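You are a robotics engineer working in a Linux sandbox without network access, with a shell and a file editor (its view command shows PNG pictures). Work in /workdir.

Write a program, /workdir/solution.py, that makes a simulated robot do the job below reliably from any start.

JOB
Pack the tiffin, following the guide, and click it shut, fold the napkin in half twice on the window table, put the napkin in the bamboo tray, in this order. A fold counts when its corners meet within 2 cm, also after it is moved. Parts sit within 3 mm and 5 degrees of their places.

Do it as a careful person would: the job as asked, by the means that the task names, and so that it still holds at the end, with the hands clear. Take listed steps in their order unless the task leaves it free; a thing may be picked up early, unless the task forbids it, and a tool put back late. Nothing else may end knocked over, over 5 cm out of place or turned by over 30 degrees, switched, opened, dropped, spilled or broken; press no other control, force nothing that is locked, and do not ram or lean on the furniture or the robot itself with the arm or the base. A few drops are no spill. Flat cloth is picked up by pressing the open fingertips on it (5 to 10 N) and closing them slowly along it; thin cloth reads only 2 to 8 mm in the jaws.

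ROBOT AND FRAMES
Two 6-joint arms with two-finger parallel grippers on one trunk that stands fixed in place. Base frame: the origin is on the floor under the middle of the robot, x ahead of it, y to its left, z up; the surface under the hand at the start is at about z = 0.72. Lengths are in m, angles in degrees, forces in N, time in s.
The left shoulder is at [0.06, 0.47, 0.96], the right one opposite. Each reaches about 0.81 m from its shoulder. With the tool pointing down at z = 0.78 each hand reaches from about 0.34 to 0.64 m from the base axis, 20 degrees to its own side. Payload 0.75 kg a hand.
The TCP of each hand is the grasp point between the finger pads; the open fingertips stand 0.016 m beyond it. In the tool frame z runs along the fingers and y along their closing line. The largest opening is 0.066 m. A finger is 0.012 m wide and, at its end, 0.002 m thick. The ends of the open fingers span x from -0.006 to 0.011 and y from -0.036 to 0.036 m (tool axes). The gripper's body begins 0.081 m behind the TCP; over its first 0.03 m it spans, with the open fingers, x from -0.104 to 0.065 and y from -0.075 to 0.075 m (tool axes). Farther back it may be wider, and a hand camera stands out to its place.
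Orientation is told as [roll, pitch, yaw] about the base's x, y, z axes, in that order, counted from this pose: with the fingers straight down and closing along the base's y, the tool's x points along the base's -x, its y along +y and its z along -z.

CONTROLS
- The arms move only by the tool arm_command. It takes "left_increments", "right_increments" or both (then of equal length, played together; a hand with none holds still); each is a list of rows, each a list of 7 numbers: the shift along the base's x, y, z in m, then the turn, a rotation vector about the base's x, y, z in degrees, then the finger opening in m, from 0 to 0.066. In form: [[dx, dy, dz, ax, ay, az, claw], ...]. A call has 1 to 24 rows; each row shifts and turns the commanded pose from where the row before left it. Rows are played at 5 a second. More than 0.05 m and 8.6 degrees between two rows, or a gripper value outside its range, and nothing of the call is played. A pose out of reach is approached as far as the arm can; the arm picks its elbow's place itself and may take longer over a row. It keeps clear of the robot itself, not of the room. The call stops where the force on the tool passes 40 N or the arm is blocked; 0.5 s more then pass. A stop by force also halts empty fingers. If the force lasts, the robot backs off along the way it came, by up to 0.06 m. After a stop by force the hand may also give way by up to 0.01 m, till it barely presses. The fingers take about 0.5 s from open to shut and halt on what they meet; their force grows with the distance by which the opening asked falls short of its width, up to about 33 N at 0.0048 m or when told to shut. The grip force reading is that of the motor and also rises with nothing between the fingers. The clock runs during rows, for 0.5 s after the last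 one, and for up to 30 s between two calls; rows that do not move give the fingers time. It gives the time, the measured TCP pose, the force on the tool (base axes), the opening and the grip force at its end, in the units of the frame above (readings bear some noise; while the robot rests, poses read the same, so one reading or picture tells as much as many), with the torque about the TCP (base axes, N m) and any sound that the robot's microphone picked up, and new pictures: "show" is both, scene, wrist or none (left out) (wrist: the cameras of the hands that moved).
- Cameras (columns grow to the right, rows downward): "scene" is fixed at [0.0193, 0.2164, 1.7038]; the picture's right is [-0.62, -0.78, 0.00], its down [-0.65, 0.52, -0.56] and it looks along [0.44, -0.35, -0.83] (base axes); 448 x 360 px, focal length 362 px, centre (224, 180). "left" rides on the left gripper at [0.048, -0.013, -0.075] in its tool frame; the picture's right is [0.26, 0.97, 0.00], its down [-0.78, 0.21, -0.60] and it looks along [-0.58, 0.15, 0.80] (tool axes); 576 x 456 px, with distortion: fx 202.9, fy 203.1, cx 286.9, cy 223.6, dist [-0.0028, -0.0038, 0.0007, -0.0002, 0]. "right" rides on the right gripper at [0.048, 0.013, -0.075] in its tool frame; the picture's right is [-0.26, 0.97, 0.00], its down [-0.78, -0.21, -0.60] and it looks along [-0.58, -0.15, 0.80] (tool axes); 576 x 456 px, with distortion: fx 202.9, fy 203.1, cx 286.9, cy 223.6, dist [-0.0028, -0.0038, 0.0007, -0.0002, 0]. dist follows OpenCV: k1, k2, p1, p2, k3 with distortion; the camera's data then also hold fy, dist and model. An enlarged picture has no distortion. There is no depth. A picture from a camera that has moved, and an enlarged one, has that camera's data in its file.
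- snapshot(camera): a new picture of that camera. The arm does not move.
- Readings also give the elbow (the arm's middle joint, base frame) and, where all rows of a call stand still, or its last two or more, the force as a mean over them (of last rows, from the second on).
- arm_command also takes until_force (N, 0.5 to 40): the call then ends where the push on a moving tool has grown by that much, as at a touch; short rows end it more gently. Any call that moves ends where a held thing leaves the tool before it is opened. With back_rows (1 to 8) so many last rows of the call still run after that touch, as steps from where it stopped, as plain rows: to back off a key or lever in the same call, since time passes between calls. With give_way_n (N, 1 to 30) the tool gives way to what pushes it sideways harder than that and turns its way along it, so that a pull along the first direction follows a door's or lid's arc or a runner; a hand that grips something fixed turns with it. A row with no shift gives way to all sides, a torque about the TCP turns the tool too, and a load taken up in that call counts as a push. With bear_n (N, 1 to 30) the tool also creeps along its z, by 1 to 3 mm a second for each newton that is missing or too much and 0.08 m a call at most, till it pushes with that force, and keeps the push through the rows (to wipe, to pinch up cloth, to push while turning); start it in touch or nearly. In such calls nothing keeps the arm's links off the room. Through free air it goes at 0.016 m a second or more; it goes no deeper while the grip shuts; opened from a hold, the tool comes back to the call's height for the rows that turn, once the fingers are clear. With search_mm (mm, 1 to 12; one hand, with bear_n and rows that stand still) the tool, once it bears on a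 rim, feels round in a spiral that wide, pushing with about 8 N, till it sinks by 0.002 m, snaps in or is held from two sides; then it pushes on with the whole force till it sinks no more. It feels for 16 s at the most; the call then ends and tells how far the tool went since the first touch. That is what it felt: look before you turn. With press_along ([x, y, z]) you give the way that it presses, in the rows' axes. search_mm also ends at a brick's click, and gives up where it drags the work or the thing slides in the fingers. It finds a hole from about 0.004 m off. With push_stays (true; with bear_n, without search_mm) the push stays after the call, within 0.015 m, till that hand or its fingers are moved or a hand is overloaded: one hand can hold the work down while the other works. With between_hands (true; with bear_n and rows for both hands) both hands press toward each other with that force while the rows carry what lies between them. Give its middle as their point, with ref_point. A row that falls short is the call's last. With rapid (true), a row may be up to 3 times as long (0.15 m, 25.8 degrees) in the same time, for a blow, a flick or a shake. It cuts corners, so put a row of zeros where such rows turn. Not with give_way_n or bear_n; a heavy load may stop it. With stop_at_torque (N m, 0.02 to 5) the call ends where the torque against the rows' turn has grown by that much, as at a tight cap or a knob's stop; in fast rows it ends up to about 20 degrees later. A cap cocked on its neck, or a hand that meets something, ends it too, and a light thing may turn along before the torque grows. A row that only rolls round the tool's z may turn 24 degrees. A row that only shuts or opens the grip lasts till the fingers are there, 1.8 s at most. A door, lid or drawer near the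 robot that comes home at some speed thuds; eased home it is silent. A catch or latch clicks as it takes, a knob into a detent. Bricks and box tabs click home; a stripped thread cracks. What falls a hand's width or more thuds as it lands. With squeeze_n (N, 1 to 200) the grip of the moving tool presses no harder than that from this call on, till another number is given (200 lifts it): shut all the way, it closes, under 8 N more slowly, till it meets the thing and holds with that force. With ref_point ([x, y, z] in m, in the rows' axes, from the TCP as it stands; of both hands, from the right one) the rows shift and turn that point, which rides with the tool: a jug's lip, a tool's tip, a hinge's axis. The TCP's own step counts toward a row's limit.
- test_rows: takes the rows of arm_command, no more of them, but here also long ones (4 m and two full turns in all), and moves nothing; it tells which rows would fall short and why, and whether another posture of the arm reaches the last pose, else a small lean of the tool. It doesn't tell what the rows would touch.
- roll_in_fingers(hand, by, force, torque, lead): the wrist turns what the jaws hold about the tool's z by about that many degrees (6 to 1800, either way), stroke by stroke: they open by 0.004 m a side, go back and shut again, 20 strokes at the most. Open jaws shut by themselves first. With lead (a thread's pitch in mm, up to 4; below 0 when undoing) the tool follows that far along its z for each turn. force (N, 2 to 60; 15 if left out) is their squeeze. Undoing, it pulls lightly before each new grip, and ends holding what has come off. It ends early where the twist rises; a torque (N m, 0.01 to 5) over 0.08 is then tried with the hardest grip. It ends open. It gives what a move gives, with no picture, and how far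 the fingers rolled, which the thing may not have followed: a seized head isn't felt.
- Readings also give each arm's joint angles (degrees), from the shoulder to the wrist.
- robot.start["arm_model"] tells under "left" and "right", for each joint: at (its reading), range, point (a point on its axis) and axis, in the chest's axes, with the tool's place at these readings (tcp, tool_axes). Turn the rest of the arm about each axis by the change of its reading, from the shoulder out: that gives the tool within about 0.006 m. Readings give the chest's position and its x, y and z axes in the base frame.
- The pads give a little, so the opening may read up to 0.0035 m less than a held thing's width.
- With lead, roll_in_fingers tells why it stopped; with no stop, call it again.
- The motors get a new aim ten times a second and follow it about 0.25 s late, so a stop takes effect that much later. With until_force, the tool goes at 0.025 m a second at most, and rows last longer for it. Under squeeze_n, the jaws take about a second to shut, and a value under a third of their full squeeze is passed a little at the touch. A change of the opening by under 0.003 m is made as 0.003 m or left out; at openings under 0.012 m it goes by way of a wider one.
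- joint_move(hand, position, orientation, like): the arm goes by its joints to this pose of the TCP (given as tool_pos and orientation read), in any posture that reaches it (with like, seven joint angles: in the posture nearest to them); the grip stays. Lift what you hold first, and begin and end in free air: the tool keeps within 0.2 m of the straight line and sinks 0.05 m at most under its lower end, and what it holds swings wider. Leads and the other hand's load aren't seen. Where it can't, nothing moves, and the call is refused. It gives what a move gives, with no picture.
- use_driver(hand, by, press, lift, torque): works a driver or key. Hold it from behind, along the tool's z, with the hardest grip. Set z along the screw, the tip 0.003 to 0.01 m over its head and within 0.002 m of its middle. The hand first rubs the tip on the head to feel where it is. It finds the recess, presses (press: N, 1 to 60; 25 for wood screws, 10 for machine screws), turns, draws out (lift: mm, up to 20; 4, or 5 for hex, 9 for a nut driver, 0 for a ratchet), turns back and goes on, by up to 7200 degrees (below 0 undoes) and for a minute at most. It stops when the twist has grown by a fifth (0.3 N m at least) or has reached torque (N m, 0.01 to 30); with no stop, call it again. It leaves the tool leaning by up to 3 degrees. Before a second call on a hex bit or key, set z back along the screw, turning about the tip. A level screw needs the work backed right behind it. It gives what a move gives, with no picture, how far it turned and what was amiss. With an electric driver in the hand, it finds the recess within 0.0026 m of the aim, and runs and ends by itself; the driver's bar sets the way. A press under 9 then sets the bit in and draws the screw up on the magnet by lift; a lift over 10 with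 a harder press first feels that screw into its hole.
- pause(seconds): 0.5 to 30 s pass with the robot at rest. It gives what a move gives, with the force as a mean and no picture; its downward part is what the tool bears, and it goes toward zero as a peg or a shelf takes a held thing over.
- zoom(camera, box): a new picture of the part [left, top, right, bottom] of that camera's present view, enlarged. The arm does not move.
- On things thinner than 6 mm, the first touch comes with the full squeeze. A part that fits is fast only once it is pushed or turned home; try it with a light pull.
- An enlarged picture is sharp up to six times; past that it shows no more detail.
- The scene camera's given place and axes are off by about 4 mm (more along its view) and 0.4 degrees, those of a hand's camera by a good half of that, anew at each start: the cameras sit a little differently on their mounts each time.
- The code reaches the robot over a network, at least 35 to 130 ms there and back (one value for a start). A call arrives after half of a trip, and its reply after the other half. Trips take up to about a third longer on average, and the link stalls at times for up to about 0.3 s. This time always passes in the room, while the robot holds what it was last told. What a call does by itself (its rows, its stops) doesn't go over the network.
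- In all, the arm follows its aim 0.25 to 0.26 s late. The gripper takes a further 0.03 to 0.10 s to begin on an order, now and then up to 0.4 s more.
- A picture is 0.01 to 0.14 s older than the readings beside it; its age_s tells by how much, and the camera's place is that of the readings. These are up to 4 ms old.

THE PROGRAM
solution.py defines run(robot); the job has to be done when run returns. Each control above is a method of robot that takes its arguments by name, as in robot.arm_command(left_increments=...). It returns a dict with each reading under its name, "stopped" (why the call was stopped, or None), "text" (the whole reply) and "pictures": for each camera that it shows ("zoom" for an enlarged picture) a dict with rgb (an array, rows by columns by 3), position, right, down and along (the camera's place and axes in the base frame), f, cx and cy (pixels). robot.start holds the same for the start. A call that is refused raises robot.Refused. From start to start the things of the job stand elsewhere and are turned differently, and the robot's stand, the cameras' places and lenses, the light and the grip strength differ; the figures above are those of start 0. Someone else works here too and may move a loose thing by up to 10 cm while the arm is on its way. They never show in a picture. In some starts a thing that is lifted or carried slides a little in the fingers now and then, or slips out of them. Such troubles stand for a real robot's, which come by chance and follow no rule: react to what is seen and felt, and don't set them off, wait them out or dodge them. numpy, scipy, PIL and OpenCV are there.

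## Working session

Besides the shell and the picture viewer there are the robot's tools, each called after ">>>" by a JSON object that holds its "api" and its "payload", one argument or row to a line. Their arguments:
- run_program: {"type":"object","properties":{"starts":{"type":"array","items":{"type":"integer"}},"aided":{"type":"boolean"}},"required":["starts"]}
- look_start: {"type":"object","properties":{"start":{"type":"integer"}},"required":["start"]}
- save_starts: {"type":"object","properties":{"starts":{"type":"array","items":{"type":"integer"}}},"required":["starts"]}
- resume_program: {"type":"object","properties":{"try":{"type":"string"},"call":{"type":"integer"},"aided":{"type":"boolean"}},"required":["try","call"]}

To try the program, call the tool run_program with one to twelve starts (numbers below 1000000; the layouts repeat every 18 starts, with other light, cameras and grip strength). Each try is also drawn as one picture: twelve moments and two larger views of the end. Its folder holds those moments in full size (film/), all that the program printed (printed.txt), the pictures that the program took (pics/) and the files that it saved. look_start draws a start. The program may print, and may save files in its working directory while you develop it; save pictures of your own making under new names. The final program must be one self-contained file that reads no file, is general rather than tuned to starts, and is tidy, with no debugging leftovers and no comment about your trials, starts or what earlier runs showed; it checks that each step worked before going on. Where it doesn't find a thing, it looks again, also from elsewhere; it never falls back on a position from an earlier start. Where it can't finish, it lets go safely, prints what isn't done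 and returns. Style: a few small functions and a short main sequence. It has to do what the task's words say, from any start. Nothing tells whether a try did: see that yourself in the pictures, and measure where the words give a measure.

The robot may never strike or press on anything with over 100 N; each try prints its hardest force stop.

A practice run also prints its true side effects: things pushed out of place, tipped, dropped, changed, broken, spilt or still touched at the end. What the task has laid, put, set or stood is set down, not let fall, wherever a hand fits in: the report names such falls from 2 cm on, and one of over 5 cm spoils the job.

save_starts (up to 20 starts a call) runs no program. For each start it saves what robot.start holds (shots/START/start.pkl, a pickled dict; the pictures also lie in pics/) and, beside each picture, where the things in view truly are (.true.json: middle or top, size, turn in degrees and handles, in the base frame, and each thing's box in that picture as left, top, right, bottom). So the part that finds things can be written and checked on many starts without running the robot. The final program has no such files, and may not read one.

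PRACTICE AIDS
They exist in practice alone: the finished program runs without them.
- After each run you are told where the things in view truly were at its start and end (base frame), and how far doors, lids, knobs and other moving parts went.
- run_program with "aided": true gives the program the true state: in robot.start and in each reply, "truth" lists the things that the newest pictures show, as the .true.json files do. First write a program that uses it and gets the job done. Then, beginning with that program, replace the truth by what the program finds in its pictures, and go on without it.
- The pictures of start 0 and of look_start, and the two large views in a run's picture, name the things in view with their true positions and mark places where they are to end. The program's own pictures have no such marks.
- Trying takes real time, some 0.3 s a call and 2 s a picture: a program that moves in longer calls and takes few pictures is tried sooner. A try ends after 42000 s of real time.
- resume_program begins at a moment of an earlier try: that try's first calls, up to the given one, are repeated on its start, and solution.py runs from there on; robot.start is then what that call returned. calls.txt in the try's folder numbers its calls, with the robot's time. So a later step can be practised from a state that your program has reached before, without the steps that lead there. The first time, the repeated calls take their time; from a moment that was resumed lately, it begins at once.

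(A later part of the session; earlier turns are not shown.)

View /workdir/v/a.png

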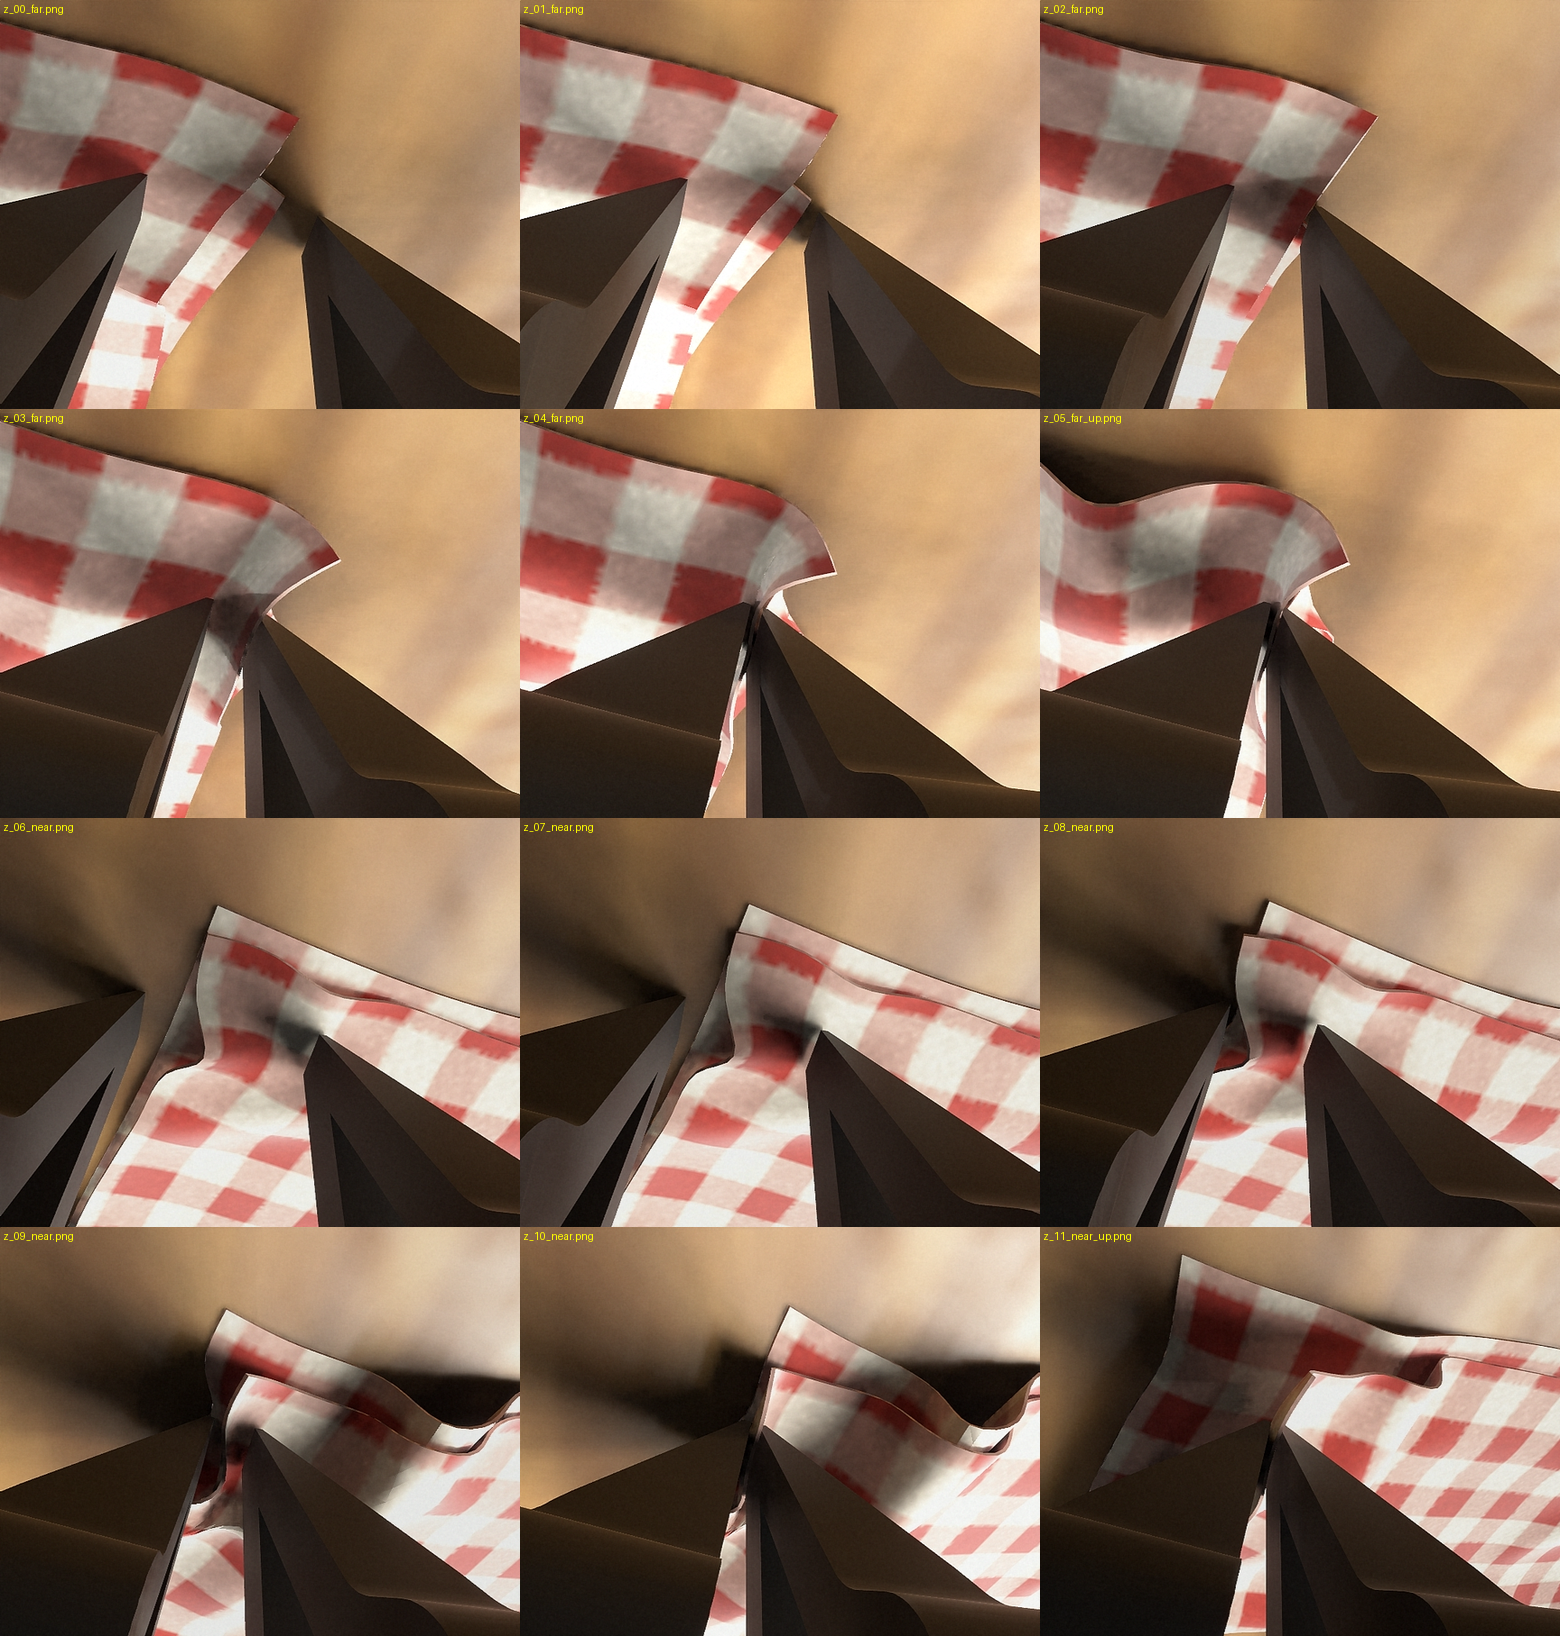

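```bash
cd /workdir
cat > t6.py <<'E'
def run(robot):
    d=Dev(robot); L,R=d.L,d.R; LOG=[]
    aim={A.side:list(A.forward(A.q)[:2]) for A in (L,R)}; inner=robot.arm_command
    def logged(**o):
        r=inner(**o)
        for A in (L,R):
            rows=o.get(A.side+'_increments')
            if rows:
                for row in rows: aim[A.side]=[aim[A.side][0]+row[:3],turn(np.radians(row[3:6]))@aim[A.side][1]]
                A.read(r); LOG.append(dict(side=A.side,aim=A.inverse(*aim[A.side],A.q),q=A.q.copy(),F=r[A.side+'_ft_force'],M=r[A.side+'_ft_torque'],tag=tag[0],w=A.width,stop=r['stopped']))
        return r
    robot.arm_command=logged; tag=['free']
    try:
        L.move(P(.3,.2,.95)); d.calib(); R.move(P(.3,-.45,.95),hand_pose(0)); calibL(d); L.move(P(.3,.2,.9),hand_pose(0))
        x=d.board[0]-.435
        for A,p,yaw,lean in ((L,P(x+.30,.09,.72),90,18),(L,P(x+.40,.06,.72),0,0),(R,P(x+.30,-.02,.72),-90,18),(R,P(x+.38,-.04,.72),90,0)):
            if A is R and lean: L.move(P(.3,.3,.9))
            A.opening=.06; rot=hand_pose(D(yaw),D(lean),D(-yaw)); u=rot[:,1]; ax=np.cross(u,UP)
            tag[0]='free'; A.move(*tip_pose(p+.1*UP,rot)); A.move(*tip_pose(p+.02*UP,turn(D(5)*ax)@rot),within=.002)
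            tag[0]='press'; play({A:[[0,0,-.008,0,0,0,.06]]*4+[[0]*6+[.06]]}); out=[]
            for k in range(6):
                out.append((np.degrees(A.rot[:,2]@u),A.tip[2]*1e3))
                if k<5:
                    s=turn(D(-2)*ax); off=A.rot@TIP; play({A:[[*(off-s@off),*(-2*ax),.06],[0]*6+[.06]]})
            print(A.side,yaw,lean,np.round(out,2).tolist(),'tip',(A.tip*1e3).round(),A.force)
            for dz in (-.01,-.01,.01,.01,.01,.01,.01): play({A:[[0,0,dz,0,0,0,.06],[0]*6+[.06]]})
            tag[0]='free'; A.lead[:]=0; A.move(A.pos+.1*UP)
    finally:
        d.save(); pickle.dump(LOG,open('joints.pkl','wb'))
E
cat t_common.py t6.py > t.py && ./build.sh t.py && python3 dry.py 4 2>&1 | tail -3
```

```text
    A.read(r); LOG.append(dict(side=A.side,aim=A.inverse(*aim[A.side],A.q),q=A.q.copy(),F=r[A.side+'_ft_force'],M=r[A.side+'_ft_torque'],tag=tag[0],w=A.width,stop=r['stopped']))
                                                                                                                  ~^^^^^^^^^^^^^^^^^^^^^
KeyError: 'left_ft_torque'
```

```bash
cd /workdir && sed -i "s/k+'_ft_force':\[0,0,0\]/k+'_ft_force':[0,0,0],k+'_ft_torque':[0,0,0]/" dry.py && python3 dry.py 4 2>&1 | tail -3
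```

```text
right -90 18 [[4.45, 704.12], [2.61, 704.54], [0.71, 704.58], [-1.2, 704.62], [-3.11, 704.66], [-5.01, 704.7]] tip [295. -22. 705.] [0 0 0]
right 90 0 [[5.34, 706.23], [3.54, 699.97], [1.63, 698.42], [-0.37, 698.36], [-2.38, 698.29], [-4.38, 698.23]] tip [379. -44. 698.] [0 0 0]
dry ok 133.4 89
```

>>> {"api": "run_program", "payload": {
  "starts": [0,2,3,14],
  "aided": true
}}

```text
start 0: the program ran to its end; ended at 151 s after 108 calls; force stops 1, the hardest at 53 N; side effects: none; picture: runs/025_start0/film.png
truly, at the start (base frame, m): yellow rice tin middle [0.53, -0.465, 0.752], turned -90.0 degrees; roti roll middle [0.294, -0.465, 0.739], turned 0.0 degrees; roti roll middle [0.437, -0.562, 0.739], turned -176.0 degrees; roti roll middle [0.414, -0.465, 0.739], turned 0.0 degrees; laddoo sweet middle [0.496, -0.31, 0.747], turned 172.0 degrees; laddoo sweet middle [0.563, -0.206, 0.747], turned -82.0 degrees; laddoo sweet middle [0.587, -0.339, 0.747], turned 156.0 degrees; red tiffin tin middle [0.335, -0.602, 0.752], turned -90.0 degrees; green tiffin tin middle [0.42, -0.728, 0.755], turned -90.0 degrees; tiffin lid middle [0.52, -0.615, 0.744], turned -90.0 degrees; napkin middle [0.421, 0.065, 0.72], its own corners [[0.334, 0.235, 0.721], [0.253, -0.012, 0.721], [0.502, -0.097, 0.721], [0.582, 0.15, 0.722]], 100% lying open; window table top [0.605, -0.45, 0.72], turned -90.0 degrees; tray top [0.367, -0.292, 0.733], turned -90.0 degrees; blue board middle [0.435, -0.49, 0.724], turned -90.0 degrees; bamboo tray middle [0.367, -0.292, 0.739], turned -90.0 degrees
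truly, at the end (base frame, m): yellow rice tin middle [0.53, -0.465, 0.752], turned -90.0 degrees; roti roll middle [0.294, -0.465, 0.739], turned 0.0 degrees; roti roll middle [0.437, -0.562, 0.739], turned -176.0 degrees; laddoo sweet middle [0.496, -0.31, 0.747], turned 172.0 degrees; laddoo sweet middle [0.563, -0.206, 0.747], turned -82.0 degrees; laddoo sweet middle [0.587, -0.339, 0.747], turned 156.0 degrees; red tiffin tin middle [0.335, -0.602, 0.752], turned -90.0 degrees; green tiffin tin middle [0.42, -0.728, 0.755], turned -90.0 degrees; tiffin lid middle [0.52, -0.615, 0.744], turned -90.0 degrees; napkin middle [0.419, 0.056, 0.721], its own corners [[0.324, 0.222, 0.721], [0.255, -0.028, 0.721], [0.506, -0.102, 0.721], [0.576, 0.148, 0.722]], 100% lying open; window table top [0.605, -0.45, 0.72], turned -90.0 degrees; tray top [0.367, -0.292, 0.733], turned -90.0 degrees; bamboo tray middle [0.367, -0.292, 0.739], turned -90.0 degrees
103.4 ['stops so far: 1, the hardest at 53 N']
  !! t=104.3 ['stops so far: 1, the hardest at 53 N']
  !! t=105.2 ['stops so far: 1, the hardest at 53 N']
  !! t=106.0 ['stops so far: 1, the hardest at 53 N']
  !! t=107.0 ['stops so far: 1, the hardest at 53 N']
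  !! t=107.8 ['stops so far: 1, the hardest at 53 N']
  !! t=108.6 ['stops so far: 1, the hardest at 53 N']
  !! t=110.3 ['stops so far: 1, the hardest at 53 N']
  !! t=111.3 ['stops so far: 1, the hardest at 53 N']
  !! t=112.4 ['stops so far: 1, the hardest at 53 N']
  !! t=113.4 ['stops so far: 1, the hardest at 53 N']
  !! t=114.5 ['stops so far: 1, the hardest at 53 N']
  !! t=115.5 ['stops so far: 1, the hardest at 53 N']
right -90 18 [[5.36, 725.85], [4.0, 724.9], [2.13, 724.19], [0.08, 723.27], [-1.82, 724.31], [-3.64, 725.23]] tip [302. -16. 725.] [-4.2 -6.7  6.6]
  !! t=116.5 ['stops so far: 1, the hardest at 53 N']
  !! t=117.6 ['stops so far: 1, the hardest at 53 N']
  !! t=118.6 ['stops so far: 1, the hardest at 53 N']
  !! t=119.7 ['stops so far: 1, the hardest at 53 N']
  !! t=120.7 ['stops so far: 1, the hardest at 53 N']
  !! t=121.8 ['stops so far: 1, the hardest at 53 N']
  !! t=122.8 ['stops so far: 1, the hardest at 53 N']
  !! t=124.2 ['stops so far: 1, the hardest at 53 N']
  !! t=129.7 ['stops so far: 1, the hardest at 53 N']
  !! t=131.3 ['stops so far: 1, the hardest at 53 N']
  !! t=132.6 ['stops so far: 1, the hardest at 53 N']
  !! t=133.4 ['stops so far: 1, the hardest at 53 N']
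  !! t=134.3 ['stops so far: 1, the hardest at 53 N']
  !! t=135.2 ['stops so far: 1, the hardest at 53 N']
  !! t=136.8 ['stops so far: 1, the hardest at 53 N']
  !! t=137.9 ['stops so far: 1, the hardest at 53 N']
  !! t=138.9 ['stops so far: 1, the hardest at 53 N']
  !! t=140.0 ['stops so far: 1, the hardest at 53 N']
  !! t=141.0 ['stops so far: 1, the hardest at 53 N']
  !! t=142.1 ['stops so far: 1, the hardest at 53 N']
right 90 0 [[4.09, 724.13], [1.74, 722.09], [0.02, 721.2], [-2.09, 722.26], [-4.16, 723.32], [-6.12, 724.39]] tip [384. -32. 724.] [4.1 7.9 7. ]
  !! t=143.1 ['stops so far: 1, the hardest at 53 N']
  !! t=144.1 ['stops so far: 1, the hardest at 53 N']
  !! t=145.2 ['stops so far: 1, the hardest at 53 N']
  !! t=146.2 ['stops so far: 1, the hardest at 53 N']
  !! t=147.3 ['stops so far: 1, the hardest at 53 N']
  !! t=148.3 ['stops so far: 1, the hardest at 53 N']
  !! t=149.4 ['stops so far: 1, the hardest at 53 N']
  !! t=150.8 ['stops so far: 1, the hardest at 53 N']

start 2: the program ran to its end; ended at 143 s after 107 calls; force stops 2, the hardest at 45 N; side effects: none; picture: runs/025_start2/film.png
truly, at the start (base frame, m): yellow rice tin middle [0.575, -0.418, 0.752], turned -91.0 degrees; roti roll middle [0.344, -0.376, 0.739], turned 93.0 degrees; roti roll middle [0.358, -0.438, 0.739], turned -47.0 degrees; roti roll middle [0.461, -0.429, 0.739], turned -76.0 degrees; laddoo sweet middle [0.642, -0.199, 0.747], turned -9.0 degrees; laddoo sweet middle [0.549, -0.282, 0.747], turned -91.0 degrees; laddoo sweet middle [0.647, -0.094, 0.736], turned -139.0 degrees; laddoo sweet middle [0.645, -0.27, 0.747], turned 7.0 degrees; red tiffin tin middle [0.377, -0.55, 0.752], turned -91.0 degrees; green tiffin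 tin middle [0.458, -0.678, 0.755], turned -91.0 degrees; tiffin lid middle [0.561, -0.568, 0.744], turned -91.0 degrees; napkin middle [0.445, 0.134, 0.72], its own corners [[0.276, 0.224, 0.721], [0.351, -0.025, 0.721], [0.604, 0.047, 0.721], [0.529, 0.296, 0.722]], 100% lying open; tray top [0.417, -0.241, 0.733], turned -91.0 degrees; blue board middle [0.479, -0.441, 0.724], turned -91.0 degrees; bamboo tray middle [0.417, -0.241, 0.739], turned -91.0 degrees
truly, at the end (base frame, m): yellow rice tin middle [0.575, -0.418, 0.752], turned -91.0 degrees; roti roll middle [0.344, -0.376, 0.739], turned 93.0 degrees; roti roll middle [0.358, -0.438, 0.739], turned -47.0 degrees; roti roll middle [0.461, -0.429, 0.739], turned -76.0 degrees; laddoo sweet middle [0.642, -0.199, 0.747], turned -9.0 degrees; laddoo sweet middle [0.549, -0.282, 0.747], turned -91.0 degrees; laddoo sweet middle [0.647, -0.094, 0.736], turned -139.0 degrees; laddoo sweet middle [0.645, -0.27, 0.747], turned 7.0 degrees; red tiffin tin middle [0.377, -0.55, 0.752], turned -91.0 degrees; green tiffin tin middle [0.458, -0.678, 0.755], turned -91.0 degrees; tiffin lid middle [0.561, -0.568, 0.744], turned -91.0 degrees; napkin middle [0.45, 0.122, 0.72], its own corners [[0.277, 0.201, 0.721], [0.365, -0.042, 0.721], [0.614, 0.044, 0.721], [0.525, 0.288, 0.722]], 100% lying open; tray top [0.417, -0.241, 0.733], turned -91.0 degrees; bamboo tray middle [0.417, -0.241, 0.739], turned -91.0 degrees; blue board middle [0.479, -0.441, 0.724], turned -91.0 degrees
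.1 ['stops so far: 1, the hardest at 45 N']
  !! t=100.9 ['stops so far: 1, the hardest at 45 N']
  !! t=101.7 ['stops so far: 1, the hardest at 45 N']
  !! t=103.5 ['stops so far: 2, the hardest at 45 N', 'stopped in row 5 (right hand): the force on the tool passed its limit at 40 N (the readings are from after the stop); the commanded pose is now the measured one']
  !! t=104.5 ['stops so far: 2, the hardest at 45 N']
  !! t=105.5 ['stops so far: 2, the hardest at 45 N']
  !! t=106.4 ['stops so far: 2, the hardest at 45 N']
  !! t=107.4 ['stops so far: 2, the hardest at 45 N']
  !! t=108.4 ['stops so far: 2, the hardest at 45 N']
right -90 18 [[4.75, 726.98], [3.08, 730.03], [1.23, 730.65], [-0.51, 730.02], [-2.67, 729.88], [-4.3, 730.07]] tip [347. -19. 730.] [-6.4 -6.6  3.8]
  !! t=109.4 ['stops so far: 2, the hardest at 45 N']
  !! t=110.4 ['stops so far: 2, the hardest at 45 N']
  !! t=111.4 ['stops so far: 2, the hardest at 45 N']
  !! t=112.3 ['stops so far: 2, the hardest at 45 N']
  !! t=113.3 ['stops so far: 2, the hardest at 45 N']
  !! t=114.3 ['stops so far: 2, the hardest at 45 N']
  !! t=115.3 ['stops so far: 2, the hardest at 45 N']
  !! t=116.7 ['stops so far: 2, the hardest at 45 N']
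  !! t=122.0 ['stops so far: 2, the hardest at 45 N']
  !! t=123.4 ['stops so far: 2, the hardest at 45 N']
  !! t=124.6 ['stops so far: 2, the hardest at 45 N']
  !! t=125.4 ['stops so far: 2, the hardest at 45 N']
  !! t=126.2 ['stops so far: 2, the hardest at 45 N']
  !! t=127.0 ['stops so far: 2, the hardest at 45 N']
  !! t=127.8 ['stops so far: 2, the hardest at 45 N']
  !! t=129.3 ['stops so far: 2, the hardest at 45 N']
  !! t=130.3 ['stops so far: 2, the hardest at 45 N']
  !! t=131.3 ['stops so far: 2, the hardest at 45 N']
  !! t=132.3 ['stops so far: 2, the hardest at 45 N']
  !! t=133.3 ['stops so far: 2, the hardest at 45 N']
  !! t=134.2 ['stops so far: 2, the hardest at 45 N']
right 90 0 [[4.02, 725.45], [2.22, 723.4], [0.12, 723.1], [-1.72, 724.15], [-3.91, 725.25], [-6.13, 726.26]] tip [434. -33. 726.] [8.  8.5 6.5]
  !! t=135.2 ['stops so far: 2, the hardest at 45 N']
  !! t=136.2 ['stops so far: 2, the hardest at 45 N']
  !! t=137.3 ['stops so far: 2, the hardest at 45 N']
  !! t=138.3 ['stops so far: 2, the hardest at 45 N']
  !! t=139.2 ['stops so far: 2, the hardest at 45 N']
  !! t=140.2 ['stops so far: 2, the hardest at 45 N']
  !! t=141.2 ['stops so far: 2, the hardest at 45 N']
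  !! t=142.6 ['stops so far: 2, the hardest at 45 N']

start 3: the program ran to its end; ended at 140 s after 106 calls; force stops 1, the hardest at 57 N; side effects: none; picture: runs/025_start3/film.png
truly, at the start (base frame, m): yellow rice tin middle [0.53, -0.465, 0.752], turned -90.0 degrees; roti roll middle [0.294, -0.465, 0.739], turned 0.0 degrees; roti roll middle [0.354, -0.465, 0.739], turned 0.0 degrees; roti roll middle [0.426, -0.442, 0.739], turned 148.0 degrees; laddoo sweet middle [0.501, -0.255, 0.747], turned -90.0 degrees; laddoo sweet middle [0.501, -0.33, 0.747], turned -90.0 degrees; laddoo sweet middle [0.593, -0.206, 0.747], turned 36.0 degrees; laddoo sweet middle [0.569, -0.33, 0.747], turned -90.0 degrees; red tiffin tin middle [0.335, -0.602, 0.752], turned -90.0 degrees; green tiffin tin middle [0.42, -0.728, 0.755], turned -90.0 degrees; tiffin lid middle [0.52, -0.615, 0.744], turned -90.0 degrees; napkin middle [0.433, 0.092, 0.72], its own corners [[0.309, 0.237, 0.721], [0.288, -0.022, 0.721], [0.55, -0.046, 0.721], [0.571, 0.213, 0.722]], 100% lying open; window table top [0.605, -0.45, 0.72], turned -90.0 degrees; tray top [0.367, -0.265, 0.733], turned -88.0 degrees; bamboo tray middle [0.367, -0.265, 0.739], turned -88.0 degrees; blue board middle [0.435, -0.49, 0.724], turned -90.0 degrees
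truly, at the end (base frame, m): yellow rice tin middle [0.53, -0.465, 0.752], turned -90.0 degrees; roti roll middle [0.294, -0.465, 0.739], turned 0.0 degrees; roti roll middle [0.354, -0.465, 0.739], turned 0.0 degrees; roti roll middle [0.426, -0.442, 0.739], turned 148.0 degrees; laddoo sweet middle [0.501, -0.255, 0.747], turned -90.0 degrees; laddoo sweet middle [0.501, -0.33, 0.747], turned -90.0 degrees; laddoo sweet middle [0.593, -0.206, 0.747], turned 36.0 degrees; laddoo sweet middle [0.569, -0.33, 0.747], turned -90.0 degrees; red tiffin tin middle [0.335, -0.602, 0.752], turned -90.0 degrees; green tiffin tin middle [0.42, -0.728, 0.755], turned -90.0 degrees; tiffin lid middle [0.52, -0.615, 0.744], turned -90.0 degrees; napkin middle [0.434, 0.087, 0.72], its own corners [[0.304, 0.227, 0.721], [0.294, -0.033, 0.721], [0.556, -0.047, 0.721], [0.566, 0.213, 0.722]], 100% lying open; window table top [0.605, -0.45, 0.72], turned -90.0 degrees; tray top [0.367, -0.265, 0.733], turned -88.0 degrees; bamboo tray middle [0.367, -0.265, 0.739], turned -88.0 degrees
 !! t=95.2 ['stops so far: 1, the hardest at 57 N']
  !! t=96.3 ['stops so far: 1, the hardest at 57 N']
  !! t=97.1 ['stops so far: 1, the hardest at 57 N']
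  !! t=97.8 ['stops so far: 1, the hardest at 57 N']
  !! t=98.6 ['stops so far: 1, the hardest at 57 N']
  !! t=99.3 ['stops so far: 1, the hardest at 57 N']
  !! t=100.1 ['stops so far: 1, the hardest at 57 N']
  !! t=101.7 ['stops so far: 1, the hardest at 57 N']
  !! t=102.6 ['stops so far: 1, the hardest at 57 N']
  !! t=103.6 ['stops so far: 1, the hardest at 57 N']
  !! t=104.6 ['stops so far: 1, the hardest at 57 N']
  !! t=105.6 ['stops so far: 1, the hardest at 57 N']
  !! t=106.5 ['stops so far: 1, the hardest at 57 N']
right -90 18 [[5.46, 726.69], [3.52, 725.47], [1.75, 724.57], [0.27, 724.54], [-1.29, 725.27], [-3.2, 726.24]] tip [309. -12. 726.] [-3.8 -4.3  8.2]
  !! t=107.5 ['stops so far: 1, the hardest at 57 N']
  !! t=108.5 ['stops so far: 1, the hardest at 57 N']
  !! t=109.5 ['stops so far: 1, the hardest at 57 N']
  !! t=110.4 ['stops so far: 1, the hardest at 57 N']
  !! t=111.4 ['stops so far: 1, the hardest at 57 N']
  !! t=112.3 ['stops so far: 1, the hardest at 57 N']
  !! t=113.3 ['stops so far: 1, the hardest at 57 N']
  !! t=114.6 ['stops so far: 1, the hardest at 57 N']
  !! t=120.2 ['stops so far: 1, the hardest at 57 N']
  !! t=121.6 ['stops so far: 1, the hardest at 57 N']
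  !! t=122.7 ['stops so far: 1, the hardest at 57 N']
  !! t=123.5 ['stops so far: 1, the hardest at 57 N']
  !! t=124.2 ['stops so far: 1, the hardest at 57 N']
  !! t=125.0 ['stops so far: 1, the hardest at 57 N']
  !! t=126.5 ['stops so far: 1, the hardest at 57 N']
  !! t=127.5 ['stops so far: 1, the hardest at 57 N']
  !! t=128.5 ['stops so far: 1, the hardest at 57 N']
  !! t=129.4 ['stops so far: 1, the hardest at 57 N']
  !! t=130.5 ['stops so far: 1, the hardest at 57 N']
  !! t=131.4 ['stops so far: 1, the hardest at 57 N']
right 90 0 [[3.94, 724.69], [2.05, 723.39], [-0.2, 722.28], [-1.98, 723.1], [-4.29, 724.5], [-6.15, 725.41]] tip [391. -34. 725.] [5.2 6.6 6.3]
  !! t=132.6 ['stops so far: 1, the hardest at 57 N']
  !! t=133.5 ['stops so far: 1, the hardest at 57 N']
  !! t=134.4 ['stops so far: 1, the hardest at 57 N']
  !! t=135.4 ['stops so far: 1, the hardest at 57 N']
  !! t=136.4 ['stops so far: 1, the hardest at 57 N']
  !! t=137.3 ['stops so far: 1, the hardest at 57 N']
  !! t=138.3 ['stops so far: 1, the hardest at 57 N']
  !! t=139.6 ['stops so far: 1, the hardest at 57 N']

start 14: the program ran to its end; ended at 146 s after 107 calls; force stops 4, the hardest at 46 N; side effects: none; picture: runs/025_start14/film.png
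truly, at the start (base frame, m): yellow rice tin middle [0.58, -0.415, 0.752], turned -90.0 degrees; roti roll middle [0.344, -0.415, 0.739], turned 0.0 degrees; roti roll middle [0.401, -0.389, 0.739], turned -39.0 degrees; roti roll middle [0.464, -0.415, 0.739], turned 0.0 degrees; laddoo sweet middle [0.551, -0.205, 0.747], turned -90.0 degrees; laddoo sweet middle [0.551, -0.28, 0.747], turned -90.0 degrees; laddoo sweet middle [0.622, -0.187, 0.747], turned -172.0 degrees; laddoo sweet middle [0.607, -0.252, 0.747], turned 122.0 degrees; red tiffin tin middle [0.385, -0.552, 0.752], turned -90.0 degrees; green tiffin tin middle [0.47, -0.678, 0.755], turned -90.0 degrees; tiffin lid middle [0.57, -0.565, 0.744], turned -90.0 degrees; napkin middle [0.516, 0.141, 0.72], its own corners [[0.357, 0.246, 0.721], [0.407, -0.009, 0.721], [0.666, 0.039, 0.721], [0.615, 0.294, 0.722]], 100% lying open; tray top [0.417, -0.242, 0.733], turned -90.0 degrees; blue board middle [0.485, -0.44, 0.724], turned -90.0 degrees; bamboo tray middle [0.417, -0.242, 0.739], turned -90.0 degrees
truly, at the end (base frame, m): yellow rice tin middle [0.58, -0.415, 0.752], turned -90.0 degrees; roti roll middle [0.344, -0.415, 0.739], turned 0.0 degrees; roti roll middle [0.401, -0.389, 0.739], turned -39.0 degrees; roti roll middle [0.464, -0.415, 0.739], turned 0.0 degrees; laddoo sweet middle [0.551, -0.205, 0.747], turned -90.0 degrees; laddoo sweet middle [0.551, -0.28, 0.747], turned -90.0 degrees; laddoo sweet middle [0.622, -0.187, 0.747], turned -172.0 degrees; laddoo sweet middle [0.607, -0.252, 0.747], turned 122.0 degrees; red tiffin tin middle [0.385, -0.552, 0.752], turned -90.0 degrees; green tiffin tin middle [0.47, -0.678, 0.755], turned -90.0 degrees; tiffin lid middle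 [0.57, -0.565, 0.744], turned -90.0 degrees; napkin middle [0.515, 0.14, 0.72], its own corners [[0.355, 0.242, 0.721], [0.407, -0.009, 0.721], [0.665, 0.038, 0.721], [0.613, 0.293, 0.722]], 100% lying open; tray top [0.417, -0.242, 0.733], turned -90.0 degrees; bamboo tray middle [0.417, -0.242, 0.739], turned -90.0 degrees; blue board middle [0.485, -0.44, 0.724], turned -90.0 degrees
s so far: 2, the hardest at 46 N']
  !! t=106.8 ['stops so far: 2, the hardest at 46 N']
  !! t=107.8 ['stops so far: 2, the hardest at 46 N']
  !! t=108.8 ['stops so far: 2, the hardest at 46 N']
  !! t=109.8 ['stops so far: 2, the hardest at 46 N']
right -90 18 [[5.5, 730.77], [3.98, 729.96], [2.25, 728.96], [0.09, 727.76], [-1.52, 728.43], [-3.39, 729.39]] tip [361. -14. 729.] [-12.  -13.7  13.9]
  !! t=110.9 ['stops so far: 3, the hardest at 46 N', 'stopped in row 2 (right hand): the force on the tool passed its limit at 40 N (the readings are from after the stop); the commanded pose is now the measured one']
  !! t=111.9 ['stops so far: 3, the hardest at 46 N']
  !! t=112.9 ['stops so far: 3, the hardest at 46 N']
  !! t=113.9 ['stops so far: 3, the hardest at 46 N']
  !! t=114.9 ['stops so far: 3, the hardest at 46 N']
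  !! t=115.9 ['stops so far: 3, the hardest at 46 N']
  !! t=116.9 ['stops so far: 3, the hardest at 46 N']
  !! t=118.3 ['stops so far: 3, the hardest at 46 N']
  !! t=123.7 ['stops so far: 3, the hardest at 46 N']
  !! t=125.3 ['stops so far: 3, the hardest at 46 N']
  !! t=126.5 ['stops so far: 3, the hardest at 46 N']
  !! t=127.3 ['stops so far: 3, the hardest at 46 N']
  !! t=128.1 ['stops so far: 3, the hardest at 46 N']
  !! t=129.0 ['stops so far: 3, the hardest at 46 N']
  !! t=129.8 ['stops so far: 3, the hardest at 46 N']
  !! t=130.6 ['stops so far: 3, the hardest at 46 N']
  !! t=132.2 ['stops so far: 3, the hardest at 46 N']
  !! t=133.2 ['stops so far: 3, the hardest at 46 N']
  !! t=134.2 ['stops so far: 3, the hardest at 46 N']
  !! t=135.2 ['stops so far: 3, the hardest at 46 N']
  !! t=136.2 ['stops so far: 3, the hardest at 46 N']
  !! t=137.2 ['stops so far: 3, the hardest at 46 N']
right 90 0 [[4.04, 727.56], [2.08, 726.23], [0.04, 725.73], [-1.75, 726.43], [-3.64, 727.61], [-5.52, 728.82]] tip [440. -35. 729.] [ 3.1  3.7 14.8]
  !! t=138.2 ['stops so far: 3, the hardest at 46 N']
  !! t=139.3 ['stops so far: 4, the hardest at 46 N', 'stopped in row 2 (right hand): the force on the tool passed its limit at 41 N (the readings are from after the stop); the commanded pose is now the measured one']
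  !! t=140.2 ['stops so far: 4, the hardest at 46 N']
  !! t=141.2 ['stops so far: 4, the hardest at 46 N']
  !! t=142.2 ['stops so far: 4, the hardest at 46 N']
  !! t=143.2 ['stops so far: 4, the hardest at 46 N']
  !! t=144.2 ['stops so far: 4, the hardest at 46 N']
  !! t=145.6 ['stops so far: 4, the hardest at 46 N']
```

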